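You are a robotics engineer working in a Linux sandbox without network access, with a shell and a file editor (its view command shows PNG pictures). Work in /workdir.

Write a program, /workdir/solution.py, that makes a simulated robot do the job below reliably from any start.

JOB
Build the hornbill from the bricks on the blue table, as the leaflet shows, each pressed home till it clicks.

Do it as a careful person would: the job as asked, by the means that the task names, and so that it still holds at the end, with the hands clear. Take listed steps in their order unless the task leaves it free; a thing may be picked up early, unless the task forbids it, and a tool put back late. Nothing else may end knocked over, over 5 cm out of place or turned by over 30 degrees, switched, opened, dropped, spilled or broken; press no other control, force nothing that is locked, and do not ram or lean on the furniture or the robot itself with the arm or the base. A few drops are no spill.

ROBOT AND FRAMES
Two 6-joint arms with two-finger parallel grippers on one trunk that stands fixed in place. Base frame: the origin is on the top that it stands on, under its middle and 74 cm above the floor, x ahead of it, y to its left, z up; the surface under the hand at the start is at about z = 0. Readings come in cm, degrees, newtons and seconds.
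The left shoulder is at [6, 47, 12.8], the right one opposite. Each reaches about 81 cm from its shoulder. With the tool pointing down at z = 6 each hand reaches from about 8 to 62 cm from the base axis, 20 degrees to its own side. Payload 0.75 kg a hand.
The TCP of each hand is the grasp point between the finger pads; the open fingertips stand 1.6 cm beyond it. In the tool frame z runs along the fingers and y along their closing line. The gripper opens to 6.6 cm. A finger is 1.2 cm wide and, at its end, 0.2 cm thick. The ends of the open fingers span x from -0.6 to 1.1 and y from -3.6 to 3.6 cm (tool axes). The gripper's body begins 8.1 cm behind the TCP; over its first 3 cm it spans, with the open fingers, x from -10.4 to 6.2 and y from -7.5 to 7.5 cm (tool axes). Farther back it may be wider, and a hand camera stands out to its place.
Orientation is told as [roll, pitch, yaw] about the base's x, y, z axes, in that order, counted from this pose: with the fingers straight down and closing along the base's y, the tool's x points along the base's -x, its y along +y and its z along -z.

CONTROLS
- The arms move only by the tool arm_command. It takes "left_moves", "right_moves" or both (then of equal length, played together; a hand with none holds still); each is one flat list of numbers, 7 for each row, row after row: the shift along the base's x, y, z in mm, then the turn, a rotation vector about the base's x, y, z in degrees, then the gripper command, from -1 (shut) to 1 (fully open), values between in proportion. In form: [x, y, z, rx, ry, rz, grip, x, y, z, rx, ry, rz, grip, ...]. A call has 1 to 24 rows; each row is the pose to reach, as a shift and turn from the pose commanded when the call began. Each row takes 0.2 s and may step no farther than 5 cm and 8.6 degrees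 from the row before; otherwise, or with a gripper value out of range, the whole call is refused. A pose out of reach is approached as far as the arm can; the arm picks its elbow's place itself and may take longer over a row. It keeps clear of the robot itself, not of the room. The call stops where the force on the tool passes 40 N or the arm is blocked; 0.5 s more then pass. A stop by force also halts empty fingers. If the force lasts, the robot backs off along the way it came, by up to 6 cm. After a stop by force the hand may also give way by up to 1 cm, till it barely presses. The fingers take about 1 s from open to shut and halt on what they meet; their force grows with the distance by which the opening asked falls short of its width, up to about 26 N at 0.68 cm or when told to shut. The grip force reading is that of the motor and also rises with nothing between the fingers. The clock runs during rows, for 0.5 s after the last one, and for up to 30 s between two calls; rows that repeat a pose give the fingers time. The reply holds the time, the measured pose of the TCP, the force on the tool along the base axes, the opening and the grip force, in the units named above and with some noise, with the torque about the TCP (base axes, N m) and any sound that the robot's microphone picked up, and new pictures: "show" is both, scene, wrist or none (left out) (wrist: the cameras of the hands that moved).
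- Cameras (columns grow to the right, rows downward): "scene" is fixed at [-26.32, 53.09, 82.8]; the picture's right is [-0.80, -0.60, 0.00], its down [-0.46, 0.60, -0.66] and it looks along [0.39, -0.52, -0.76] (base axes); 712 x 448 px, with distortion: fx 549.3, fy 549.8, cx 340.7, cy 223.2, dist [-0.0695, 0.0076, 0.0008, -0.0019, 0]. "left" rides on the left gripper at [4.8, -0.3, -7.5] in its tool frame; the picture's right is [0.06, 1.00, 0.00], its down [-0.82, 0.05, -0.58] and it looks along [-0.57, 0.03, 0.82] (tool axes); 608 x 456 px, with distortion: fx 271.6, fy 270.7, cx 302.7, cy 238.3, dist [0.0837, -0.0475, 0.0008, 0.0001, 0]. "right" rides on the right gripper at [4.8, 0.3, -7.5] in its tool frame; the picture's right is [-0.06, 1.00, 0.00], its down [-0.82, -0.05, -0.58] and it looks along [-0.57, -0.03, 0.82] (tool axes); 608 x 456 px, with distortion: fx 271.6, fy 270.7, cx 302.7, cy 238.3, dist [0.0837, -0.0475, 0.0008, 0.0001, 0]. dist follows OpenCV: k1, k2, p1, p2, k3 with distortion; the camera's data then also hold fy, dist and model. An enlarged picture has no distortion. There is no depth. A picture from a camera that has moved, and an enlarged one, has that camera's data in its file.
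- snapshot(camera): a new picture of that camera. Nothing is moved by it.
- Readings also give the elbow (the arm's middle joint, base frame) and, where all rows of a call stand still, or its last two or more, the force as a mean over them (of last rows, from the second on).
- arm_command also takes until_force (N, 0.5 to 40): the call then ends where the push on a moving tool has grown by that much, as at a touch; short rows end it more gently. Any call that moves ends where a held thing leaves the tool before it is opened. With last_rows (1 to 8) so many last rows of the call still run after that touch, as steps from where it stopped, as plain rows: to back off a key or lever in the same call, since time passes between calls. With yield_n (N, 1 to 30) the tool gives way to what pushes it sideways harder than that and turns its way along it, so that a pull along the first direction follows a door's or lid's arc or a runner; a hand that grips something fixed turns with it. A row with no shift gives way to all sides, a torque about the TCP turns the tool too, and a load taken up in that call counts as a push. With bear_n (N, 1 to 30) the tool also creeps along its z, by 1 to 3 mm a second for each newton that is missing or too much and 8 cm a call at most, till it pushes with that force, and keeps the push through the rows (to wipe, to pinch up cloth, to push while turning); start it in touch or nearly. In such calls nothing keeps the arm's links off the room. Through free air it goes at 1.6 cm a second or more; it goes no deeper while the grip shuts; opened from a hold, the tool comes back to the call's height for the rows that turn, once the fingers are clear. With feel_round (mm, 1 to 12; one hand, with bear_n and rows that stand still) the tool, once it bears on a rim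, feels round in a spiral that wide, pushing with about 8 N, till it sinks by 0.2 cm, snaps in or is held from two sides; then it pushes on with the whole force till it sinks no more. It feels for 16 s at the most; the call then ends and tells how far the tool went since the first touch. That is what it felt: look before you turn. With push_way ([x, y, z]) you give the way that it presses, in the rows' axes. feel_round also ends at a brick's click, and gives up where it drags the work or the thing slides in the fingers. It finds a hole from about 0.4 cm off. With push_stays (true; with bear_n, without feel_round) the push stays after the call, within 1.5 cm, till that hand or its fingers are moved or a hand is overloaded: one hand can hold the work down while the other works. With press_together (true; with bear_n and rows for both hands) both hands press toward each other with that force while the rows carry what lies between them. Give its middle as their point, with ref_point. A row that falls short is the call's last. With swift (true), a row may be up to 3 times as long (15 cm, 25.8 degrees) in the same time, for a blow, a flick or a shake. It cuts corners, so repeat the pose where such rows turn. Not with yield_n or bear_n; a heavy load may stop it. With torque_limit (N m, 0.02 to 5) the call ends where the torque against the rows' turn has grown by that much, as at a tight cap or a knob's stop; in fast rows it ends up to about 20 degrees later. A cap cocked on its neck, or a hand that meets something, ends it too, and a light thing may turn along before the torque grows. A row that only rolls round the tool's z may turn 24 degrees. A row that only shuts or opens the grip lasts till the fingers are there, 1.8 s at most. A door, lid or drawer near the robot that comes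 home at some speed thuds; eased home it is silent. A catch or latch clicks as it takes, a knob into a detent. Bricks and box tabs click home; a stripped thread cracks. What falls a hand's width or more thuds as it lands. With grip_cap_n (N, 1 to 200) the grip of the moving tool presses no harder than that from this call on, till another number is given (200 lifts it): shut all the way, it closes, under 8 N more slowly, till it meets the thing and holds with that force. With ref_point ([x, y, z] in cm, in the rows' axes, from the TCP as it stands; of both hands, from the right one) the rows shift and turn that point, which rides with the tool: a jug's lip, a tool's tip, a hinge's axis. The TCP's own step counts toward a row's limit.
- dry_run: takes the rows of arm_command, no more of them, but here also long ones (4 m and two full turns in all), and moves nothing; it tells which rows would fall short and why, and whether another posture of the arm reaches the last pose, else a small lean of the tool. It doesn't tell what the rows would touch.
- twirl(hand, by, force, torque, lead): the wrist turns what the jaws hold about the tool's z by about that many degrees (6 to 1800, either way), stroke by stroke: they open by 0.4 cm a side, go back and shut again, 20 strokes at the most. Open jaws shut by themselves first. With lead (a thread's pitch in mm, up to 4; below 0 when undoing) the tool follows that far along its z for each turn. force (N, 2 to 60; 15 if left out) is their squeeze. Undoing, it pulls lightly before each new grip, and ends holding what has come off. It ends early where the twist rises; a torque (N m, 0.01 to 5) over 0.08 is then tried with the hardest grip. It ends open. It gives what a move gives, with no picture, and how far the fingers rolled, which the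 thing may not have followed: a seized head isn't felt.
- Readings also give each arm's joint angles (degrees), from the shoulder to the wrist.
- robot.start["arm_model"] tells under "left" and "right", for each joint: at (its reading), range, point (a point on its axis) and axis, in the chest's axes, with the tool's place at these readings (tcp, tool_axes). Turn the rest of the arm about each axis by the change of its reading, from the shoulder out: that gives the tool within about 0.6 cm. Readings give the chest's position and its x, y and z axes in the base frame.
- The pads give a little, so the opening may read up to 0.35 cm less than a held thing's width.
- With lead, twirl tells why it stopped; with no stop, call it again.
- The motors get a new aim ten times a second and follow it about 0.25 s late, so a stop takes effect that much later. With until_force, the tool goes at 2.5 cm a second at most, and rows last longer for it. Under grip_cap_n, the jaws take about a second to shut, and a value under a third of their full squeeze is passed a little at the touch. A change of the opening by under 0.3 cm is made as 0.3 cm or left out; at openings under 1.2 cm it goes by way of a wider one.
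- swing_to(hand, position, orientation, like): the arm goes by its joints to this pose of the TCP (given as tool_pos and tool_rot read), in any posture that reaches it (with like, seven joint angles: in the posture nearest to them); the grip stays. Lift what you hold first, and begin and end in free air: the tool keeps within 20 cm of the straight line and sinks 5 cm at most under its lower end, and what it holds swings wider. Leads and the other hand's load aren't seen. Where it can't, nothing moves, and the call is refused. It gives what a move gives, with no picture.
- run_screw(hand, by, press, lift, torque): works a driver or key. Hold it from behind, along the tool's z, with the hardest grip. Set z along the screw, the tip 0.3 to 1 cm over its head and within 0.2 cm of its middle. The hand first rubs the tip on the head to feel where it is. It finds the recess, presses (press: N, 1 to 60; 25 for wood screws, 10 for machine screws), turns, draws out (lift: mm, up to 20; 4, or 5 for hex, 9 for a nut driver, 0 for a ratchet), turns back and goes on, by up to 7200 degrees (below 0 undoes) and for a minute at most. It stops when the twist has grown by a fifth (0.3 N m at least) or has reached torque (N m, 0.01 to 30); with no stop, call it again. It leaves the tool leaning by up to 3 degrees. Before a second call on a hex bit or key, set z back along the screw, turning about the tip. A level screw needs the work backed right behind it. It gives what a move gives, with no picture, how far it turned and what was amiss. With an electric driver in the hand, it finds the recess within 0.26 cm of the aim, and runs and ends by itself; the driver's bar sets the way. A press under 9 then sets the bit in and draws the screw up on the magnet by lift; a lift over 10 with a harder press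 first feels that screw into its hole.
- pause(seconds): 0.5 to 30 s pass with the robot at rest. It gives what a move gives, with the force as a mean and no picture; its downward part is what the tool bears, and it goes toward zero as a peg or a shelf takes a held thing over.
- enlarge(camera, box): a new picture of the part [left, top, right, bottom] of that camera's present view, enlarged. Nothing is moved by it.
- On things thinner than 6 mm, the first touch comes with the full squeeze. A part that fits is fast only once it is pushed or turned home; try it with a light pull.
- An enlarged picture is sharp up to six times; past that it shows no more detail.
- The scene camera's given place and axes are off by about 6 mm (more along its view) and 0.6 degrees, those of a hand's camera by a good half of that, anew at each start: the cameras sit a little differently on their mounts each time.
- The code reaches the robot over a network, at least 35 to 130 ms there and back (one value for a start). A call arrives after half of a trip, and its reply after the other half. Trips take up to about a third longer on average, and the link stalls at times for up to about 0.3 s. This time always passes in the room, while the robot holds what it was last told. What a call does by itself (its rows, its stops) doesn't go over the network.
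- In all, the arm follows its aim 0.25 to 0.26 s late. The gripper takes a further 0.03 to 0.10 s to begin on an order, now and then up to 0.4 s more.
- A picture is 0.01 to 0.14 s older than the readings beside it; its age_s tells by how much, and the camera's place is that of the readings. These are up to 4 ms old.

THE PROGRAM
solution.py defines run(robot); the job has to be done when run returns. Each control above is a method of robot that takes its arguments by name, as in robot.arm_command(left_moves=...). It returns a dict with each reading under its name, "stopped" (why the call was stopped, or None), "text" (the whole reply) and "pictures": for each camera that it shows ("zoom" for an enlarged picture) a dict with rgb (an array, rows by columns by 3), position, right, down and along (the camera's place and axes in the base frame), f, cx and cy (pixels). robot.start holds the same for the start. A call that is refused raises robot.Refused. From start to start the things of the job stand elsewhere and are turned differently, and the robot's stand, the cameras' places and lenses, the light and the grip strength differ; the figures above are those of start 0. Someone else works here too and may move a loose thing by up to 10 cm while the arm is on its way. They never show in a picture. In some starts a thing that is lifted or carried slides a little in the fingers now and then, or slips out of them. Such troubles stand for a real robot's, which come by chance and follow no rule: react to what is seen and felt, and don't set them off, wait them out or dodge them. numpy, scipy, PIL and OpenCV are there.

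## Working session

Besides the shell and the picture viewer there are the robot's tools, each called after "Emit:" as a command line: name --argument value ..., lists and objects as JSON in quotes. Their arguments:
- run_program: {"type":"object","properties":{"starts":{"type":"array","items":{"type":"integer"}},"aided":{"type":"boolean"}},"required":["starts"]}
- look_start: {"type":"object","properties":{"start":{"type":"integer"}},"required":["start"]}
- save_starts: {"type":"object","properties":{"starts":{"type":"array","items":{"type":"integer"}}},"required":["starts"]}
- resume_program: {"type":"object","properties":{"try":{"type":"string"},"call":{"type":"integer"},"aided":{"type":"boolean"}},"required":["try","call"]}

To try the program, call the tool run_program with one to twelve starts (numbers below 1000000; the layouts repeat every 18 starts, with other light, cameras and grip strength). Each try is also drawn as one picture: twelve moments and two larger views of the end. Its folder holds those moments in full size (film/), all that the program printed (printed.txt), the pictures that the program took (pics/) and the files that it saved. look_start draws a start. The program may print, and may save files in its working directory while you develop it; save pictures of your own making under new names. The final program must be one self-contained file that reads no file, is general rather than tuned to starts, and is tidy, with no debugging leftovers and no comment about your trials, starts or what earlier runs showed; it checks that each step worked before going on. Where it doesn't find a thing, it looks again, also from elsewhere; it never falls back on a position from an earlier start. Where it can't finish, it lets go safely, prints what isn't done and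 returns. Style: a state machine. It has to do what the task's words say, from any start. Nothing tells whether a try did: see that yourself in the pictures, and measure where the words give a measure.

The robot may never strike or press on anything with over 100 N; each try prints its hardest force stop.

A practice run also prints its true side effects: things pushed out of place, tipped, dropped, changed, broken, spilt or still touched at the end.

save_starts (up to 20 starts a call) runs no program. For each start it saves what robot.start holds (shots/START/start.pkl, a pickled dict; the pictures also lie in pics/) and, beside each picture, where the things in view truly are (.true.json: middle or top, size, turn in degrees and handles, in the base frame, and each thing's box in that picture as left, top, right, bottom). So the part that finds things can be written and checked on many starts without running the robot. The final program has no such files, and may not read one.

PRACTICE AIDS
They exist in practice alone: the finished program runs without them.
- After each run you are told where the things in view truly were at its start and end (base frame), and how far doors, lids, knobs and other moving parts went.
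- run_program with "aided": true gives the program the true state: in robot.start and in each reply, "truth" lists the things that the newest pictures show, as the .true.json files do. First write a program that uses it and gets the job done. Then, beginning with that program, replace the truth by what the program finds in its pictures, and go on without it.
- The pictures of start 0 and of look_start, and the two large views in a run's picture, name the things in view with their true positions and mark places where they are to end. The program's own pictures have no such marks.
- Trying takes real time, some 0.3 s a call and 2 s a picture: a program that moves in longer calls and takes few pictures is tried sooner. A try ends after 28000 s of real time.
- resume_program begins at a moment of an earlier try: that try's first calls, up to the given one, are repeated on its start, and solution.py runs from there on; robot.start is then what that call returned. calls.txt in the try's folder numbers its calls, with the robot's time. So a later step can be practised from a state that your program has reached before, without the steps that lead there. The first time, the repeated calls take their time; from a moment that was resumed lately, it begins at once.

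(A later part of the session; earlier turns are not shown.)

```bash
cd /workdir && cat src/f_job.py
```

```text
# ----------------------------------------------------------------------------
# The job, as a state machine: each state is a method that returns the next one
# ----------------------------------------------------------------------------

COLOURS = ("brown", "white", "black", "yellow", "red")
STATIONS = [(45, 22, 0), (70, 38, 0), (25, 38, 0), (95, 30, 160), (0, 22, 0), (45, 30, 160), (48, 46, 0), (0, 38, 0)]
STUD_TOP = 0.40           # a brick's height over its seat when it stands on the studs
SEATED = 0.13             # the most that it may seem to have when it is home
PUSHES, TAMPS = (10, 15, 20, 25, 29, 32, 35, 38), (12, 20, 27, 33, 38, 50)      # newtons, one after the other
LIGHT_PUSH = 6.0          # keeps a brick down while the fingers open
MOST_STATES, MOST_STROKES, MOST_TAMPS = 70, 12, 3                                # for each step


def pair_up(blobs, things, limit=6.0):
    """Which blob shows which known thing: the nearest pairs first, each used once."""
    pairs = sorted(((thing.distance_to(blob.point), i, j) for i, blob in enumerate(blobs)
                    for j, thing in enumerate(things) if thing.kind.colour == blob.colour))
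    found = {}
    for distance, i, j in pairs:
        if distance < limit and things[j] not in found and blobs[i] not in found.values():
            found[things[j]] = blobs[i]
    return found


def nearest_twin(kind, place, like):
    return min((place @ twin for twin in kind.twins()), key=lambda twin: norm(turn_vector(inverse(like) @ twin)))


class Builder:
    def __init__(self, robot):
        self.robot = robot
        self.arms = [Arm(robot, side) for side in ("left", "right")]
        self.eyes = {arm: Camera(robot, arm.side, arm) for arm in self.arms}
        self.scene = Camera(robot, "scene")
        self.table = Table(self.arms)
        self.arm = self.arms[0]            # the arm at work; the other one is parked
        self.brick, self.grip = None, None     # the brick in question, and where to grip it
        self.hold = None                   # that brick's pose in the grip's frame while it is held
        self.miss = None                   # its pose in the frame of its seat
        self.mirages, self.taboo = [], []  # things that a close look didn't bear out; spots not to use again
        self.states, self.tamps = 0, 0     # spent on the present step
        self.surveyed, self.trouble = False, None

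    def run(self):
        state = self.prepare
        while state is not None:
            note("state", state.__name__, self.arm.side, self.table.built)  # dev
            self.states += 1
            try:
                state = state()
            except (Halted, self.robot.Refused) as halt:
                note("HALT", halt)  # dev
                state = self.recover
            if self.hold is not None and self.arm.gap < 1.5:
                state = self.dropped
            if self.states > MOST_STATES:
                state, self.trouble = None, f"the {self.step.kind.name} took too many tries"
        self.leave()

    @property
    def step(self):
        return STEPS[min(self.table.built, len(STEPS) - 1)]

    # -- Moving ---------------------------------------------------------------

    def travel(self, goal, opening=None):
        load = () if self.hold is None else carry(self.hold, self.brick.kind.hull[::3])
        self.arm.go(goal, self.table.way(self.arm, goal, load), opening=opening)

    @staticmethod
    def station(arm, inward, distance, wrist=0, height=28):
        return arm.pose_of((-np.sign(arm.shoulder[1]) * inward, distance, height, wrist, 0, 0))

    def park(self):
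        spot = self.station(self.arm, -40, 21)
        if norm(spot[:3, 3] - self.arm.pose[:3, 3]) > 3:
            self.travel(spot)

    def work_with(self, arm):
        if arm is not self.arm:
            self.park()
            self.arm = arm

    def lower(self, grip):
        """Bring the held brick down till the table bears it, let go of it and draw back."""
        arm, brick, camera = self.arm, self.brick, self.eyes[self.arm]
        self.travel(raised(grip, max(2.5, CARRY_HEIGHT - grip[2, 3])))
        self.measure_hold(camera.look(camera.WORK_BOX))
        grip = raised(grip, setting_down(brick.kind, self.hold)[1][2, 3] - grip[2, 3])
        arm.go(raised(grip, 1.2), stride=1.2)
        arm.believe()
        for depth in (0.3, 0.8, 1.3, 1.8) if brick.kind.upright is brick.kind else (-0.1,):
            arm.follow(arm.path([arm.stance(arm.aim), arm.stance(raised(grip, -depth))], 0.4))
            note("  down", arm.pose[2, 3] - arm.aim[2, 3], arm.force)  # dev
            if arm.pose[2, 3] - arm.aim[2, 3] > 0.3:
                arm.ease()
                break
        self.table.bricks.append(standing(brick.kind, arm.pose @ self.hold))
        opening, self.hold = opening_for(brick.kind, inverse(self.hold)), None
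        arm.set_fingers(opening)
        arm.go(raised(backed(arm.pose, 3.5), 1.5), stride=1.2)

    def push_home(self, height, pushes):
        """Push straight down, harder and harder, till the brick that stands so high over its seat clicks."""
        arm, force = self.arm, 0.0
        home = raised(arm.pose, -height)
        for most in pushes:
            if self.has_clicked() and height > SEATED:     # that was a brick farther down
                self.forget_clicks()
            if self.has_clicked() or (self.hold is not None and norm(arm.force) > 35):
                break
            arm.push(home, force, most)
            force, height = most, arm.pose[2, 3] - home[2, 3]
            note("  push", most, arm.force, height, "click" * self.has_clicked())  # dev
            if force >= 15 and height > STUD_TOP - 0.05:
                break
        arm.push(raised(home, max(height, 0)), force, min(force, LIGHT_PUSH))

    def has_clicked(self):
        return sum(arm.clicks for arm in self.arms) > 0

    def forget_clicks(self):
        for arm in self.arms:
            arm.clicks = 0

    # -- Looking --------------------------------------------------------------

    def look(self, camera, box=None, for_model=False):
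        """A new picture without the held brick and, unless it is wanted, without the model."""
        view = camera.look(box)
        if self.hold is not None and camera.arm is self.arm:
            view.valid &= ~outline_mask(view, [self.brick.kind.hull], camera.mount @ self.hold)
        if not for_model:
            self.mask_model(view)
        return view

    def mask_model(self, view):
        model = self.table.model
        if model and model.kind.steps:
            hulls = [step.hull + 0.5 * unit(step.hull - step.hull.mean(0)) for step in model.kind.steps]
            view.valid &= ~outline_mask(view, hulls, inverse(view.pose) @ model.place)

    def examine(self, camera, blob, view=None):
        """The kind and place of what a blob shows, from an enlarged picture; None if it is no part."""
        is_model, model = blob.colour == "green", self.table.model
        if view is None or not blob.whole:
            view = self.look(camera, camera.box_round(blob.point, 11.0 if is_model else 5.5), is_model)
            blobs = [other for other in find_blobs(view, [blob.colour]) if norm(other.point - blob.point) < 4]
            if not blobs:
                return None
            blob = min(blobs, key=lambda other: norm(other.point - blob.point))
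        kinds = [MODELS[self.table.built]] if is_model else [kind for kind in BRICKS if kind.colour == blob.colour]
        found = identify(view, blob, kinds, [(model.kind, inverse(view.pose) @ model.place)] if is_model and model else ())
        if self.surveyed and not is_model and found[0] < 0.74:
            tipped = identify(view, blob, [tipped for kind in kinds for tipped in kind.tipped()])
            found = tipped if tipped[0] > found[0] + 0.03 else found
        score, kind, place = found
        note("seen", camera.name, kind.name, turn_vector(kind.rest), score, (view.pose @ place)[:3, 3], yaw_of(view.pose @ place), angle_between((view.pose @ place)[:3, 2], UP))  # dev
        return (kind, view.pose @ place) if score > 0.45 else None

    def take_stock(self, camera):
        """Add to what is known all that this camera shows."""
        table, view = self.table, self.look(camera, for_model=True)
        for colours in (["green"] * (table.model is None), COLOURS):
            if colours is COLOURS:
                self.mask_model(view)
            blobs = find_blobs(view, colours)
            known = pair_up(blobs, table.bricks).values()
            for blob in blobs:
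                if blob in known or pair_up([blob], self.mirages, 2.0) or (blob.colour == "green" and table.model):
                    continue
                found = self.examine(camera, blob)
                if found:
                    eye, middle = view.pose[:3, 3], carry(found[1], found[0].middle)
                    spot = eye + (middle - eye) * (eye[2] - found[0].middle[2]) / (eye[2] - middle[2])
                    thing = Thing(found[0], flat_pose(*spot[:2], yaw_of(found[1])), camera if camera.arm is None else None)
                    if blob.colour == "green":
                        table.model = thing
                    else:
                        table.bricks.append(thing)

    def locate(self, thing):
        """Find a thing with the hand's camera, where it is thought to be or near by, and measure it."""
        camera, is_model = self.eyes[self.arm], thing is self.table.model
        for box in (camera.box_round(thing.place[:3, 3], thing.kind.radius + 3.5), None):
            view = self.look(camera, box, is_model)
            blobs = find_blobs(view, [thing.kind.colour])
            pairs = pair_up(blobs, [thing] if is_model else self.table.bricks)
            strange = [blob for blob in blobs if blob not in pairs.values()]
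            for blob in [pairs[thing]] if thing in pairs else strange:
                found = self.examine(camera, blob, view if box else None)
                if found:
                    self.learn(thing, *found)
                    return True
        return False

    def learn(self, thing, kind, place):
        """Take over a close look's result; it also tells how far off the arm and the scene camera are."""
        arm, table = self.arm, self.table
        in_grip = inverse(arm.pose) @ nearest_twin(kind, place, thing.place)
        if kind.upright is kind:
            arm.level_by(place)
        place = arm.pose @ in_grip
        shift = step_between(thing.place, place)
        note("learn", kind.name, shift[[0, 1, 5]], "lean", arm.lean_error, arm.rise_error)  # dev
        if thing.seen_by is self.scene and norm(shift[:2]) < 3.5 and abs(shift[5]) < 8:
            move = pose(pos=(*shift[:2], 0))
            self.scene.first.pose = move @ self.scene.first.pose
            table.leaflet = None if table.leaflet is None else move @ table.leaflet
            for other in table.bricks + [table.model]:
                if other and other.seen_by is self.scene:
                    other.place = move @ other.place
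        thing.kind, thing.place, thing.seen_by = kind, place, arm
        if thing is not table.model:
            table.bricks = [other for other in table.bricks if other is thing
                            or other.kind.colour != kind.colour or other.distance_to(place[:3, 3]) > 2.5]

    def sight(self, thing, view, width, screens=()):
        """A thing's place by a close picture, if it is still within width of where it was."""
        support, place = track(view, thing.kind.parts, inverse(view.pose) @ thing.place, width, screens=screens)
        shift = step_between(thing.place, view.pose @ place)
        note("  sight", support, shift)  # dev
        is_near = norm(shift[:2]) < 1.2 * width and norm(shift[3:]) < 10
        return view.pose @ place if is_near and support > (0.45 if norm(shift[:3]) < 0.3 else 0.55) else None

    def measure_hold(self, view):
        """Find the held brick between the fingers; it may have slid or turned there."""
        mount, model, results = self.eyes[self.arm].mount, self.table.model, []
        screens = [(solid, inverse(view.pose) @ model.place @ seat) for solid, seat in model.kind.parts[1:]]
        for pitch in (0, -15, 15, -30, 30):
            guess = mount @ pose(turn([0, pitch, 0])) @ self.hold
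            support, place = track(view, self.brick.kind.parts, guess, 0.9, (0.6, 0.6, 0.6, 5, 5, 5), screens)
            change = step_between(self.hold, inverse(mount) @ place)
            results.append((support - 0.004 * norm(change[3:]), support, inverse(mount) @ place))
            if support > 0.75 or (support > 0.55 and norm(change[:3]) < 0.15 and norm(change[3:]) < 2):
                break
        _, support, hold = max(results, key=lambda result: result[0])
        note("  hold", support, step_between(self.hold, hold), inverse(hold)[:3, 3])  # dev
        if support > 0.5:
            self.hold = hold
        return support > 0.5

    def measure_miss(self):
        """See in one picture both the held brick and the model, and so the brick's pose over its seat."""
        camera, model, place = self.eyes[self.arm], self.table.model, None
        view = camera.look(camera.WORK_BOX)
        if self.measure_hold(view):
            place = self.sight(model, view, 0.65, [(self.brick.kind.solid, camera.mount @ self.hold)])
        model.place = model.place if place is None else place
        self.miss = inverse(model.place @ self.step.seat) @ self.arm.pose @ self.hold
        note("  MISS", 10 * self.miss[:3, 3], turn_vector(self.miss), "F", self.arm.force, "lag", 10 * step_between(self.arm.aim, self.arm.pose)[:3])  # dev
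        return place is not None

    def measure_seat(self):
        """See the brick, which has been let go, on the model; and so its pose over its seat."""
        camera, model, step = self.eyes[self.arm], self.table.model, self.step
        view = camera.look(camera.WORK_BOX)
        whole = self.sight(Thing(MODELS[self.table.built + 1], model.place), view, 0.65)
        if whole is None:
            return False
        whole = inverse(view.pose) @ whole
        brick, support = fit_edges(view, step.kind.parts, whole @ step.seat, (0.1, 0.1, 0.3, 1, 1, 1), (8, 5, 3, 2),
                                   [(solid, whole @ seat) for solid, seat in model.kind.parts[1:]])
        rest = fit_edges(view, model.kind.parts, whole, (0.2, 0.2, 0.2, 1, 1, 1), (6, 3, 2), [(step.kind.solid, brick)])[0]
        model.place, self.miss = view.pose @ whole, inverse(rest @ step.seat) @ brick
        note("  HOME", support.mean(), 10 * self.miss[:3, 3], turn_vector(self.miss), self.has_clicked())  # dev
        return support.mean() > 0.5

    def find_leaflet(self, camera):
        view = camera.look()
        if camera is self.scene:           # the first picture fills in what the dark arms hide now
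            first, now = (cv2.GaussianBlur(each.rgb.mean(2), (0, 0), 1.5) for each in (camera.first, view))
< truncated lines 275-284 >
...her the model and all bricks are known; after the first survey, those of the next one's colour."""
        colours = [brick.kind.colour for brick in self.table.bricks]
        needed = [step.kind.colour for step in STEPS[self.table.built:]]
        return self.table.model and all(colours.count(colour) >= needed.count(colour)
                                        for colour in (needed[:1] if self.surveyed else needed))

    def candidates(self):
        """The bricks for the next step or, failing that, those that a close look may show to be."""
        kind, bricks = self.step.kind, self.table.bricks
        return [brick for brick in bricks if brick.kind.upright is kind] or \
               [brick for brick in bricks if brick.kind.colour == kind.colour and brick.seen_by not in self.arms]

    def seating_hold(self, kind, hold):
        """The hold with which a brick can go straight onto its seat; None if it is better put down first."""
        if kind is not self.step.kind:
            return None
        strain, twin = self.table.seating(self.arm, self.step, hold)
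        return twin if strain < self.table.easiest_seating(self.step)[0] + DETOUR + 0.5 else None

    # -- The states -----------------------------------------------------------

    def prepare(self):
        """Draw both arms back, set up their cameras and find the leaflet."""
        for arm in self.arms:
            bearing, distance, height, wrist = arm.stance(arm.pose)[:4]
            arm.go(self.station(arm, -40, 21), [np.array([bearing, min(distance, 38), max(height, 24), wrist, 0, 0]),
                                                np.array([bearing, 24, 28, 0, 0, 0])], opening=FULL_GAP)
        for arm in self.arms:
            self.arm = arm
            for inward in (0, 30):
                if self.eyes[arm].calibrate():
                    break
                arm.go(self.station(arm, inward, 24))
            self.park()
        self.find_leaflet(self.scene)
        return self.survey

    def survey(self):
        """Look for what is missing: with the scene camera, then with the hands from place to place."""
        self.park()
        self.take_stock(self.scene)
        arms = sorted(self.arms, key=lambda arm: arm is not self.arm)
        for arm, station in ((arm, station) for half in (STATIONS[:3], STATIONS[3:]) for arm in arms for station in half):
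            if self.is_all_found():
                break
            spot = self.station(arm, *station, height=24)
            if self.table.strain(arm, [spot], FULL_GAP, self.table.obstacles()) < 1:
                self.work_with(arm)
                self.travel(spot, FULL_GAP)
                for camera in (self.scene, self.eyes[arm]):
                    if self.table.leaflet is None:
                        self.find_leaflet(camera)
                    self.take_stock(camera)
        self.surveyed = True
        if self.table.model and self.candidates():
            return self.choose
        self.trouble = f"the {self.step.kind.name if self.table.model else 'base plate'} wasn't found"
        return None

    def choose(self):
        """Decide which brick to take next, with which arm, and how."""
        table = self.table
        if table.built == len(STEPS):
            return None
        if self.hold is not None:
            return self.deliver
        wanted = self.candidates()
        if not wanted or not table.model:
            table.bricks = [brick for brick in table.bricks if brick.kind.colour != self.step.kind.colour]
            return self.survey

        def least_cost(brick, built):
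            return min([cost for cost, _, _ in table.pickings(brick, built=built)] + [99])

        near = [brick for brick in table.bricks if brick not in wanted and brick.distance_to(table.model.place[:, 3]) < 17]
        walled_in = [brick for brick in near if least_cost(brick, table.built + 1) > max(3, least_cost(brick, table.built) + 2)]
        in_the_way = [brick for brick in table.bricks if brick not in wanted
                      and min(brick.distance_to(other.place[:, 3]) for other in wanted) < 7]
        for bricks in (walled_in, wanted, in_the_way):
            options = [(cost + 0.3 * (arm is not self.arm) + 0.5 * (arm is not brick.seen_by), brick, arm, grip)
                       for brick in bricks
                       for cost, arm, grip in table.pickings(brick, self.step if brick.kind is self.step.kind else None)]
            for cost, brick, arm, grip in sorted(options, key=lambda option: option[0])[:60]:
                self.work_with(arm)
                here, there = arm.stance(arm.pose), arm.stance(grip)
                legs = [here, *(np.r_[end[0], 30, 16, end[3:]] for end in (here, there)), arm.stance(backed(grip, LOOK_BACK)), there]
                if arm.can_take(arm.path(legs, 15, 60)):
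                    note("plan", brick.kind.name, arm.side, cost, there, "WALLED" * (bricks is walled_in), "INWAY" * (bricks is in_the_way), "TIPPED" * (brick.kind.upright is not brick.kind))  # dev
                    self.brick, self.grip = brick, grip
                    if table.model.seen_by is not arm and self.seating_hold(brick.kind, inverse(grip) @ brick.place) is not None:
                        return self.view_model
                    return self.grasp if brick.seen_by is arm else self.approach
        self.trouble = f"the {self.step.kind.name} can't be reached"
        return None

    def view_model(self):
        """Look at the whole model from above, with the hand turned as it will be at the seat."""
        arm, table, model = self.arm, self.table, self.table.model
        hold = self.seating_hold(self.brick.kind, inverse(self.grip) @ self.brick.place)
        over = pose((model.place @ self.step.seat @ inverse(hold))[:3, :3], model.place[:3, 3])
        spots = [(0.3 * abs(ahead - 3) + 0.3 * (16 - height), raised(over, height) @ pose(pos=(ahead, 0, 0)))
                 for ahead in (3, 1.5, 4.5) for height in (16, 14, 12)]
        self.travel(min(spots, key=lambda spot: spot[0] + table.strain(arm, spot[1:], FULL_GAP, table.obstacles()))[1], FULL_GAP)
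        if self.locate(model):
            return self.choose
        table.model = None
        return self.survey

    def approach(self):
        """Go over the brick and see where exactly it is."""
        brick = self.brick
        self.travel(backed(self.grip, LOOK_BACK), opening_for(brick.kind, inverse(brick.place) @ self.grip))
        if self.locate(brick):
            return self.choose
        self.table.bricks.remove(brick)
        if any(mirage.distance_to(brick.place[:, 3]) < 3 for mirage in self.taboo):
            self.mirages.append(brick)
        self.taboo.append(brick)
        return self.survey

    def grasp(self):
        """Go down round the brick by sight, shut the fingers and lift it."""
        arm, brick, camera = self.arm, self.brick, self.eyes[self.arm]
        on_brick = inverse(brick.place) @ self.grip
        self.travel(backed(self.grip, AIM_BACK), opening_for(brick.kind, on_brick))
        for attempt in range(5):
            place = self.sight(brick, camera.look(camera.WORK_BOX), 1.5)
            if place is None:
                brick.seen_by = None
                arm.go(backed(arm.pose, 3))
                return self.choose
            self.learn(brick, brick.kind, place)
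            goal = brick.place @ on_brick
            off = carry(inverse(goal), arm.pose[:3, 3])
            note("  off", off)  # dev
            if attempt == 4 or np.abs(off * (1, 0.5, 1)).max() < 0.16 + 0.03 * attempt:
                break
            if attempt == 0:
                arm.go(goal, [arm.stance(backed(goal, max(-off[2], 0)))] * int(norm(off[:2]) > 0.4), stride=0.7)
            else:
                arm.believe(0.7)
                arm.stroke(goal)
        arm.set_fingers(0)
        hold = squared(brick.kind, inverse(arm.pose) @ brick.place)
        note("  gap", arm.gap)  # dev
        if abs(np.ptp(carry(hold, brick.kind.hull)[:, 1]) - 0.2 - arm.gap) > 0.5:
            arm.set_fingers(opening_for(brick.kind, on_brick))
            arm.go(backed(arm.pose, 4))
            brick.seen_by = None
            return self.choose
        self.hold = hold
        self.table.bricks.remove(brick)
        arm.rise(max(2.5, CARRY_HEIGHT - arm.pose[2, 3]), stride=1.5)
        self.measure_hold(camera.look(camera.WORK_BOX))
        return self.deliver

    def deliver(self):
        """Decide whether the held brick goes onto its seat, or first back onto the table."""
        hold = self.seating_hold(self.brick.kind, self.hold)
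        if hold is None or self.table.model.seen_by is not self.arm:
            return self.put_down
        self.hold = hold
        return self.fit_on

    def put_down(self):
        """Put the held brick down, upright, where it can be taken well."""
        self.taboo.append(self.brick)
        grip = self.table.resting_grip(self.arm, self.brick.kind, self.hold, self.taboo)
        if grip is None:
            self.trouble = f"there is no room to put the {self.brick.kind.name} down"
            return None
        self.taboo.append(Thing(self.brick.kind, grip))
        self.lower(grip)
        return self.choose

    def fit_on(self):
        """Bring the brick over its seat and set it onto the studs, stroke by stroke, by sight."""
        arm, model, step = self.arm, self.table.model, self.step

        def grip_for(along, height):
            return model.place @ step.seat @ pose(pos=(along * step.beside, 0, height)) @ inverse(self.hold)

        if norm(arm.pose[:3, 3] - grip_for(0, 0)[:3, 3]) > 1.5:
            self.travel(grip_for(0.8, HOVER))
        landed, clear = False, 0.6
        for stroke in range(MOST_STROKES):
            before = model.place
            seen = self.measure_miss()
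            aside, height = norm(self.miss[:2, 3]), self.miss[2, 3]
            if height < STUD_TOP - 0.035 and (aside < 0.15 or self.has_clicked()):
                return self.press
            if not seen or not list(holds_for(step, self.hold)):
                break
            if landed and height < STUD_TOP + 0.06 and aside < 0.05:
                return self.press
            if stroke == 0 and height > 2:
                self.learn(model, model.kind, model.place)
            if stroke and height > 1.45 and step.beside and self.miss[0, 3] < 0.1:     # it stands on its neighbour
                clear += 0.3
            elif landed and height < STUD_TOP + 0.06:
                dragged = step_between(before, model.place) * (1, 1, 0, 0, 0, 0)
                arm.believe((0.6 if aside < 0.3 else 1.0) * np.array([1, 1, 0, 1, 1, 1]), dragged * (norm(dragged) < 0.3))
            else:
                arm.believe(np.array([1, 1, height > STUD_TOP + 0.06, 1, 1, 1]))
            away = model.place[:3, :3] @ step.seat[:3, 0] * clear * step.beside
            landed = height < 1.45
            if landed:
                arm.stroke(grip_for(-0.06, STUD_TOP + 0.1), away, 0.3)
            else:
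                arm.stroke(grip_for(clear, STUD_TOP + 0.5), away)
        arm.rise(max(0.5, grip_for(0, HOVER)[2, 3] - arm.pose[2, 3]), stride=1.2)
        if not seen:
            model.seen_by = None
        return self.put_down

    def press(self):
        """Press the held brick home."""
        self.push_home(self.miss[2, 3], PUSHES)
        self.measure_miss()
        return self.release if self.has_clicked() or self.miss[2, 3] < STUD_TOP - 0.08 else self.fit_on

    def release(self):
        """Let go and draw back; if the model has come up with the brick, first set it down."""
        arm = self.arm
        lifted = (arm.pose @ self.hold @ inverse(self.step.seat))[2, 3]
        if lifted > 0.6:
            arm.rise(-lifted, stride=0.6)
        self.hold = None
        arm.set_fingers(5.0)
        arm.rise(3.2, stride=1.0)
        return self.inspect

    def inspect(self):
        """Check by ear and eye that the brick sits home."""
        table, clicked = self.table, self.has_clicked()
        seen = self.measure_seat()
        if not seen:
            self.arm.rise(3)
            seen = self.measure_seat()
        if not clicked and (not seen or norm(self.miss[:2, 3]) > 0.15):
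            return self.dropped
        is_low = not seen or self.miss[2, 3] < SEATED
        if not (clicked and is_low) and self.tamps < MOST_TAMPS:
            return self.tamp
        if not clicked and not is_low:
            self.trouble = f"the {self.step.kind.name} doesn't go home"
            return None
        table.built += 1
        table.model.kind, table.model.seen_by = MODELS[table.built], self.arm if seen else None
        self.states, self.tamps, self.taboo = 0, 0, []
        self.forget_clicks()
        return self.choose

    def tamp(self):
        """Press the brick home with the tips of the shut fingers."""
        arm, step, self.tamps = self.arm, self.step, self.tamps + 1
        top = carry(self.table.model.place @ step.seat, (step.kind.grip, 0, BRICK_H + STUD_H + max(self.miss[2, 3], 0)))
        goal = pose(turn_onto(arm.pose[:3, 2], -UP) @ arm.pose[:3, :3], top)
        arm.go(raised(goal, 2.5))
        arm.set_fingers(0)
        arm.go(raised(goal, 1.0), stride=0.5)
        arm.believe()
        arm.stroke(goal, depth=0.6)
        try:
            self.push_home(np.clip(self.miss[2, 3], 0, 0.3), TAMPS)
        except Halted:
            arm.ease()
        arm.go(raised(goal, 1.7), stride=1.0)
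        arm.set_fingers(5.0)
        return self.inspect

    def dropped(self):
        """The brick has left the fingers: open them and look for it."""
        arm, self.hold = self.arm, None
        arm.set_fingers(FULL_GAP)
        arm.rise(max(2.0, 15 - arm.pose[2, 3]))
        self.take_stock(self.eyes[arm])
        return self.choose if self.is_all_found() else self.survey

    def recover(self):
        """After a move that ended early, get clear and decide anew."""
        arm = self.arm
        arm.set_fingers(arm.opening)
        if self.hold is not None:
            return self.release if self.has_clicked() else self.choose
        arm.rise(3)
        if self.brick:
            self.brick.seen_by = None
        return self.choose if self.surveyed else self.prepare

    def leave(self):
        """Put down what is held, take the hands away and tell how it stands."""
        try:
            if self.hold is not None:
                grip = self.table.resting_grip(self.arm, self.brick.kind, self.hold, [])
                self.lower(self.grip if grip is None else grip)
            self.park()
        except (Halted, self.robot.Refused) as halt:
            print("The hand couldn't get clear:", halt)
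        if self.table.built == len(STEPS):
            print("The hornbill is built.")
        else:
            print(f"Not done: {self.trouble}. Still to go on:", ", ".join(step.kind.name for step in STEPS[self.table.built:]))


def run(robot):
    Builder(robot).run()
```

```bash
cd /workdir && sed -n 268,292p src/f_job.py; cat src/e_plan.py
```

```text
        note("  HOME", support.mean(), 10 * self.miss[:3, 3], turn_vector(self.miss), self.has_clicked())  # dev
        return support.mean() > 0.5

    def find_leaflet(self, camera):
        view = camera.look()
        if camera is self.scene:           # the first picture fills in what the dark arms hide now
            first, now = (cv2.GaussianBlur(each.rgb.mean(2), (0, 0), 1.5) for each in (camera.first, view))
            view.rgb = np.where((first > 1.6 * now)[..., None], camera.first.rgb, view.rgb)
        score, place = find_leaflet(view)
        note("leaflet", score, place[:2, 3], yaw_of(place))  # dev
        if score > 2.4:
            self.table.leaflet = place

    # -- Deciding -------------------------------------------------------------

    def is_all_found(self):
        """Whether the model and all bricks are known; after the first survey, those of the next one's colour."""
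        colours = [brick.kind.colour for brick in self.table.bricks]
        needed = [step.kind.colour for step in STEPS[self.table.built:]]
        return self.table.model and all(colours.count(colour) >= needed.count(colour)
                                        for colour in (needed[:1] if self.surveyed else needed))

    def candidates(self):
        """The bricks for the next step or, failing that, those that a close look may show to be."""
        kind, bricks = self.step.kind, self.table.bricks


# ----------------------------------------------------------------------------
# What stands where, and what room the hands have
# ----------------------------------------------------------------------------

GRIP_HEIGHT = 0.75        # of the fingertips over a brick's foot
CARRY_HEIGHT = 5.5        # of the fingertips over the table
LOOK_BACK, AIM_BACK = 8.0, 3.4            # the hand's distances from a brick for its first and second look
HOVER = 4.0               # of a brick over its seat
DETOUR = 4.0              # the strain that is worth putting a brick down to take it anew


class Thing:
    """A part on the table. seen_by is the arm that measured it from near by, if one has."""

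    def __init__(self, kind, place, seen_by=None):
        self.kind, self.place, self.seen_by = kind, place, seen_by

    def distance_to(self, point):
        return norm(self.place[:2, 3] - point[:2])


def standing(kind, place):
    """The brick as it stands after it is let go at this place, if it falls onto its foot."""
    own = place @ kind.rest
    return Thing(kind.upright, flat_pose(*own[:2, 3], yaw_of(turn_onto(own[:3, 2], UP) @ own[:3, :3])))


class Post:
    """An upright cylinder, for the parts of the robot that stand on the table."""

    def __init__(self, radius, top):
        self.radius, self.top = radius, top

    def distance(self, points):
        return np.maximum(np.hypot(points[..., 0], points[..., 1]) - self.radius, points[..., 2] - self.top)


def lattice(xs, ys, heights):
    return np.array([(x, y, -height) for x in xs for y in ys for height in heights], float)


def hand_points(gap):
    """Points all over the hand, in the grip's frame."""
    fingers = [lattice(np.linspace(-0.53 - 0.36 * h, 0.53 + 0.14 * h, 3), gap / 2 + np.array([0, 0.2 + 0.55 * h]), [h])
               for h in (0, 0.8, 1.6, 2.4, 3.4, 4.4)]
    fingers.append(lattice((-3.0, -0.7, 1.6), gap / 2 + np.array([0.6, 2.2, 3.8]), (5.5, 7, 8.5)))
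    fingers = np.concatenate(fingers)
    return np.concatenate([fingers, fingers * (1, -1, 1),
                           lattice((3.5, 6.0), (-1.5, 1.5), (7.8, 11)),                     # camera
                           lattice((-4, -0.5, 3), np.linspace(-7.6, 7.6, 7), (9.7, 13)),    # rail
                           lattice((-11, -7.5), (-3, 3), (11, 15, 19)),                     # bracket
                           lattice((-4, 4), (-4, 4), (16, 20, 25))])                        # wrist


HAND_BODY = hand_points(FULL_GAP)[hand_points(FULL_GAP)[:, 2] < -5]


def opening_for(kind, grip_on_brick):
    """The gap between the fingers with which they go down round a brick."""
    return min(FULL_GAP, np.ptp(kind.hull @ grip_on_brick[:3, 1]) + 2.0)


def backed(grip, distance):
    return grip @ pose(pos=(0, 0, -distance))


def hand_turn(yaw, pitch=0, roll=0):
    """The hand's axes; a pitch above zero lowers its camera."""
    return turn([0, 0, yaw]) @ FINGERS_DOWN @ turn([0, -pitch, 0]) @ turn([roll, 0, 0])


def squared(kind, hold):
    """The pose that a brick takes as the fingers shut on it: square to them and in their middle."""
    axes = (hold @ kind.rest)[:3, :3]
    across = axes[:, np.argmax(np.abs(axes[1]))]
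    hold = pose(turn_onto(across * np.sign(across[1]), (0, 1, 0))) @ hold
    span = carry(hold, kind.hull)[:, 1]
    return pose(pos=(0, -(span.min() + span.max()) / 2, 0)) @ hold


def setting_down(kind, hold):
    """How awkward it is to set a held brick down as upright as can be, and the grip's pose for it (at yaw 0).

    The long brick can't be gripped by its ends, so from its side it is first stood on one.
    """
    top, options = kind.rest[:3, 0 if kind.long > 3 and abs(kind.rest[2, 1]) > 0.5 else 2], []
    for pitch in range(-45, 69):
        grip = pose(hand_turn(0, pitch))
        leaning = angle_between((grip @ hold)[:3, :3] @ top, UP)
        foot = carry(grip @ hold, kind.hull)[:, 2].min()
        drop = max(0, foot + 1.0 - carry(grip, HAND_BODY)[:, 2].min())
        options.append((0.05 * max(0, leaning - 20) + 0.01 * leaning + 0.25 * drop, raised(grip, drop - foot)))
    return min(options, key=lambda option: option[0])


@cache
def grips_on(kind):
    """The ways to take a brick, as (awkwardness, pose of the grip in the brick's frame)."""
    grips = []
    if kind.upright is not kind:           # a tipped one is taken with the hand pitched the other way
        on_side = abs(kind.rest[2, 1]) > 0.5
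        across = kind.rest[:3, 1 if not on_side else 0 if kind.long < 4 else 2]
        spot = carry(kind.rest, (0, 0, 0.55)) if on_side and kind.sloped else kind.middle
        for yaw in np.degrees(np.arctan2(across[1], across[0])) + np.array([-90, 90]):
            for pitch in (-38, -25, -10, 10, 25, 38, 48):
                grip = pose(hand_turn(yaw, pitch), spot)
                grip = backed(grip, -np.clip(spot[2] - 0.9, 0, 0.2 if on_side and kind.sloped else 0.5))
                grips.append((setting_down(kind, inverse(grip))[0] + 0.005 * abs(pitch), grip))
        return grips
    for yaw in (0, 180) if kind.long > 3 else (0, 90, 180, 270):
        endwise = yaw % 180 == 90 and kind.period != 90
        spot = (0, 0, 0.3 if kind.sloped else GRIP_HEIGHT) if endwise else (kind.grip, 0, GRIP_HEIGHT)
        for pitch in (0, -15, 15, -28, 28):
            for roll in (0,) if endwise else (0, -14, 14):
                awkward = 0.04 * abs(pitch) + 0.15 * abs(roll) + endwise * (4.0 if kind.sloped else 1.0)
                grips.append((awkward, pose(hand_turn(yaw, pitch, roll), spot + 0.15 * UP * bool(roll))))
    return grips


def holds_for(step, hold):
    """A held brick's poses in the grip's frame, one for each way round that it can go onto its seat."""
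    for twin in step.kind.twins():
        grip = inverse(hold @ twin)
        along, height = grip[0, 3] - step.kind.grip, grip[2, 3]
        least, most = (-0.4, 0.4 if step.kind.long == 3 else 0.55) if step.beside else (-0.6, 0.6)
        square = abs(grip[1, 1]) > 0.99 and angle_between(grip[:3, 2], -UP) < 10
        if square and least < along < most and 0.35 < height < 1.3:
            yield hold @ twin


class Table:
    """What is known of the things on the table."""

    def __init__(self, arms):
        self.arms = arms
        self.bricks, self.model, self.leaflet = [], None, None
        self.built = 0
        self.posts = [(Post(4.5, 13), np.eye(4), 0.0), (Post(2.5, 99), np.eye(4), 0.0)]
        self.posts += [(Post(radius, top), flat_pose(*arm.shoulder[:2], 0), 0.0)
                       for arm in arms for radius, top in ((8.3, 13), (10.0, 0.5))]

    def obstacles(self, without=None, built=None):
        """Each as (shape, pose, margin). built below zero leaves the model out."""
        built = self.built if built is None else built
        found = self.posts + [(brick.kind.solid, brick.place @ brick.kind.rest, 0.25)
                              for brick in self.bricks if brick is not without]
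        if self.leaflet is not None:
            found.append((LEAFLET, self.leaflet, 1.0))
        if self.model and built >= 0:
            found += [(solid, self.model.place @ seat, 0.4) for solid, seat in MODELS[built].parts]
        return found

    @staticmethod
    def room(grips, points, obstacles):
        """For each pose of the grip, the least room that these points of the hand have."""
        spots = points @ grips[:, :3, :3].transpose(0, 2, 1) + grips[:, None, :3, 3]
        room = np.full(len(grips), 9.0)
        for shape, place, margin in obstacles:
            near = np.linalg.norm(grips[:, :2, 3] - place[:2, 3], axis=1) < (45 if shape is LEAFLET else 28)
            if near.any():
                room[near] = np.minimum(room[near], shape.distance(carry(inverse(place), spots[near])).min(1) - margin)
        return room

    def strain(self, arm, grips, gap, obstacles):
        """How tight these poses are for the arm: 0 if they are easy, infinite if it can't take them."""
        grips = np.array(grips)
        spare, wrist = arm.spare_reach(grips), abs(arm.stance(grips[0])[3])
        outward = grips[0, :2, 2] @ unit(grips[0, :2, 3] - arm.shoulder[:2])      # this straightens the wrist
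        if spare < 0 or wrist > WRIST_LIMIT or outward > 0.5 or carry(grips[0], HAND_BODY)[:, 2].min() < 0.5:
            return np.inf
        room = self.room(grips, hand_points(gap), obstacles).min()
        if room < -1.0:
            return np.inf
        return 0.6 * max(0, 2 - room) + 5 * max(0, 0.2 - room) + 0.15 * max(0, 5 - spare) + 0.04 * max(0, wrist - 145)

    def seating(self, arm, step, hold):
        """The strain of putting a held brick onto its seat, and the hold that does it best."""
        options = [(np.inf, None)]
        for twin in holds_for(step, hold):
            grip = self.model.place @ step.seat @ inverse(twin)
            grips = [raised(grip, height) for height in (0, 2, HOVER)]
            poor_view = (twin[0, 0] > 0) * (5.0 if step.kind is YELLOW_SLOPE else 0 if step is STEPS[0] else 2.0)
            options.append((self.strain(arm, grips, 4.4, self.obstacles(built=-1)) + poor_view, twin))
        return min(options, key=lambda option: option[0])

    def easiest_seating(self, step):
        """The least strain with which a step can be done at all, and the arm for it."""
        holds = [inverse(on_brick) for awkward, on_brick in grips_on(step.kind) if not awkward]
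        return min(((self.seating(arm, step, hold)[0], arm) for arm in self.arms for hold in holds), key=lambda o: o[0])

    def pickings(self, brick, step=None, built=None, plain=False):
        """The ways to pick a brick up, as (cost, arm, grip); dearer if it can't go on to the step's seat."""
        obstacles, options = self.obstacles(brick, built), []
        least = self.easiest_seating(step)[0] if step else 0
        for arm in self.arms:
            if brick.distance_to(arm.shoulder) > 70:
                continue
            for awkward, on_brick in grips_on(brick.kind):
                if plain and awkward > 0:
                    continue
                grip = brick.place @ on_brick
                grips = [backed(grip, distance) for distance in (0, 2, 4, 6, LOOK_BACK)]
                cost = awkward + self.strain(arm, grips, opening_for(brick.kind, on_brick), obstacles)
                if step and cost < np.inf:
                    cost += min(DETOUR, self.seating(arm, step, inverse(on_brick))[0] - least)
                if cost < np.inf:
                    options.append((cost, arm, grip))
        return sorted(options, key=lambda option: option[0])

    def resting_grip(self, arm, kind, hold, taboo):
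        """Where this arm can let go of a held brick so that it can be taken from there to its seat."""
        step = next(step for step in STEPS[self.built:] if step.kind is kind.upright)
        taker = self.easiest_seating(step)[1]
        spots = np.array([(x, y, 0) for x in np.arange(8, 52, 1.5) for y in np.arange(-42, 42.1, 1.5)])

        def beyond(point, distance):
            return np.linalg.norm(spots[:, :2] - point[:2], axis=1) - distance

        limits = [np.full(len(spots), 3.0 if kind.upright is kind else 6.0), beyond(np.zeros(2), 14),
                  beyond(self.model.place[:, 3], 11.5 if self.model.seen_by else 20)]
        limits += [beyond(brick.place[:, 3], 0.5 + kind.radius + brick.kind.radius) for brick in self.bricks]
        limits += [beyond(thing.place[:, 3], 4) for thing in taboo]
        limits += [-beyond(other.shoulder, 57) for other in (arm, taker)]
        limits += [beyond(other.shoulder, 21) for other in self.arms]
        if self.leaflet is not None:
            limits.append(LEAFLET.distance(carry(inverse(self.leaflet), spots)) - 7)
        merit = np.min(limits, 0) - 0.02 * beyond(arm.pose[:, 3], 0) - 0.02 * beyond(self.model.place[:, 3], 0)
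        obstacles, options, low = self.obstacles(), [(np.inf, None)], setting_down(kind, hold)[1]
        for _ in range(12):
            spot = spots[np.argmax(merit)]
            merit[beyond(spot, 2.5) < 0] = -np.inf
            for yaw in range(0, 360, 20):
                grip = flat_pose(*spot[:2], yaw) @ low
                grips = [grip, raised(grip, 2.5), *(backed(grip, distance) for distance in (2, 4, 6))]
                cost = self.strain(arm, grips, opening_for(kind, inverse(hold)), obstacles)
                cost += 0.002 * abs(arm.stance(grip)[3] - arm.stance(arm.pose)[3])
                cost += 3 * max(0, 0.5 - self.room(grip[None], carry(hold, kind.hull), obstacles)[0])
                if cost < options[0][0]:
                    onward = self.pickings(standing(kind, grip @ hold), step, STEPS.index(step), plain=True)
                    options.append((cost + (onward[0][0] if onward else 9), grip))
                    options.sort(key=lambda option: option[0])
            if options[0][0] < 1.5:
                break
        note("spot cost", options[0][0])  # dev
        return options[0][1]

    def way(self, arm, goal, load=()):
        """Stances by which the arm gets to the goal with room to spare, with these points as its load."""
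        a, b = arm.stance(arm.pose), arm.stance(goal)
        points, obstacles = np.concatenate([hand_points(arm.opening), np.reshape(load, (-1, 3))]), self.obstacles()

        def moved(stance, height, least=0, most=99):
            return np.r_[stance[0], np.clip(stance[1], least, most), max(stance[2], height), stance[3:]]

        ways = [[]] if norm(goal[:3, 3] - arm.pose[:3, 3]) < 12 else []
        for height, radius in sorted(((h, r) for h in (CARRY_HEIGHT, 9, 13, 18, 24, 30) for r in (99, 44, 36, 28, 21)),
                                     key=lambda hr: 1.5 * hr[0] + max(0, a[1] - hr[1]) + max(0, b[1] - hr[1])):
            ways.append([moved(a, min(height, 13)), moved(a, height, 21, radius),
                         moved(b, height, 21, radius), moved(b, min(height, 13))])
        tight = []
        for via in ways:
            grips = np.array([arm.pose] + arm.path([a, *via, b], 1.5, 10))
            if arm.spare_reach(grips[1:]) < min(0, arm.spare_reach(grips[[0, -1]])) - 0.1:
                continue
            room, wanted = self.room(grips, points, obstacles), np.full(len(grips), 1.8)
            for end in (0, -1):
                wanted = np.minimum(wanted, room[end] + 0.3 * np.linalg.norm(grips[:, :3, 3] - grips[end, :3, 3], axis=1))
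            lack, checks = (wanted - room).max(), grips[::-(len(grips) // 20 + 1)][::-1]
            if lack < 0.2 and arm.can_take(checks):
                return via
            if lack >= 0.2 and room.min() > min(0, room[0], room[-1]) - 0.5:
                tight.append((lack, via, checks))
        for _, via, checks in sorted(tight, key=lambda option: option[0])[:6]:
            if arm.can_take(checks):
                return via
        raise Halted("there is no clear way")
```

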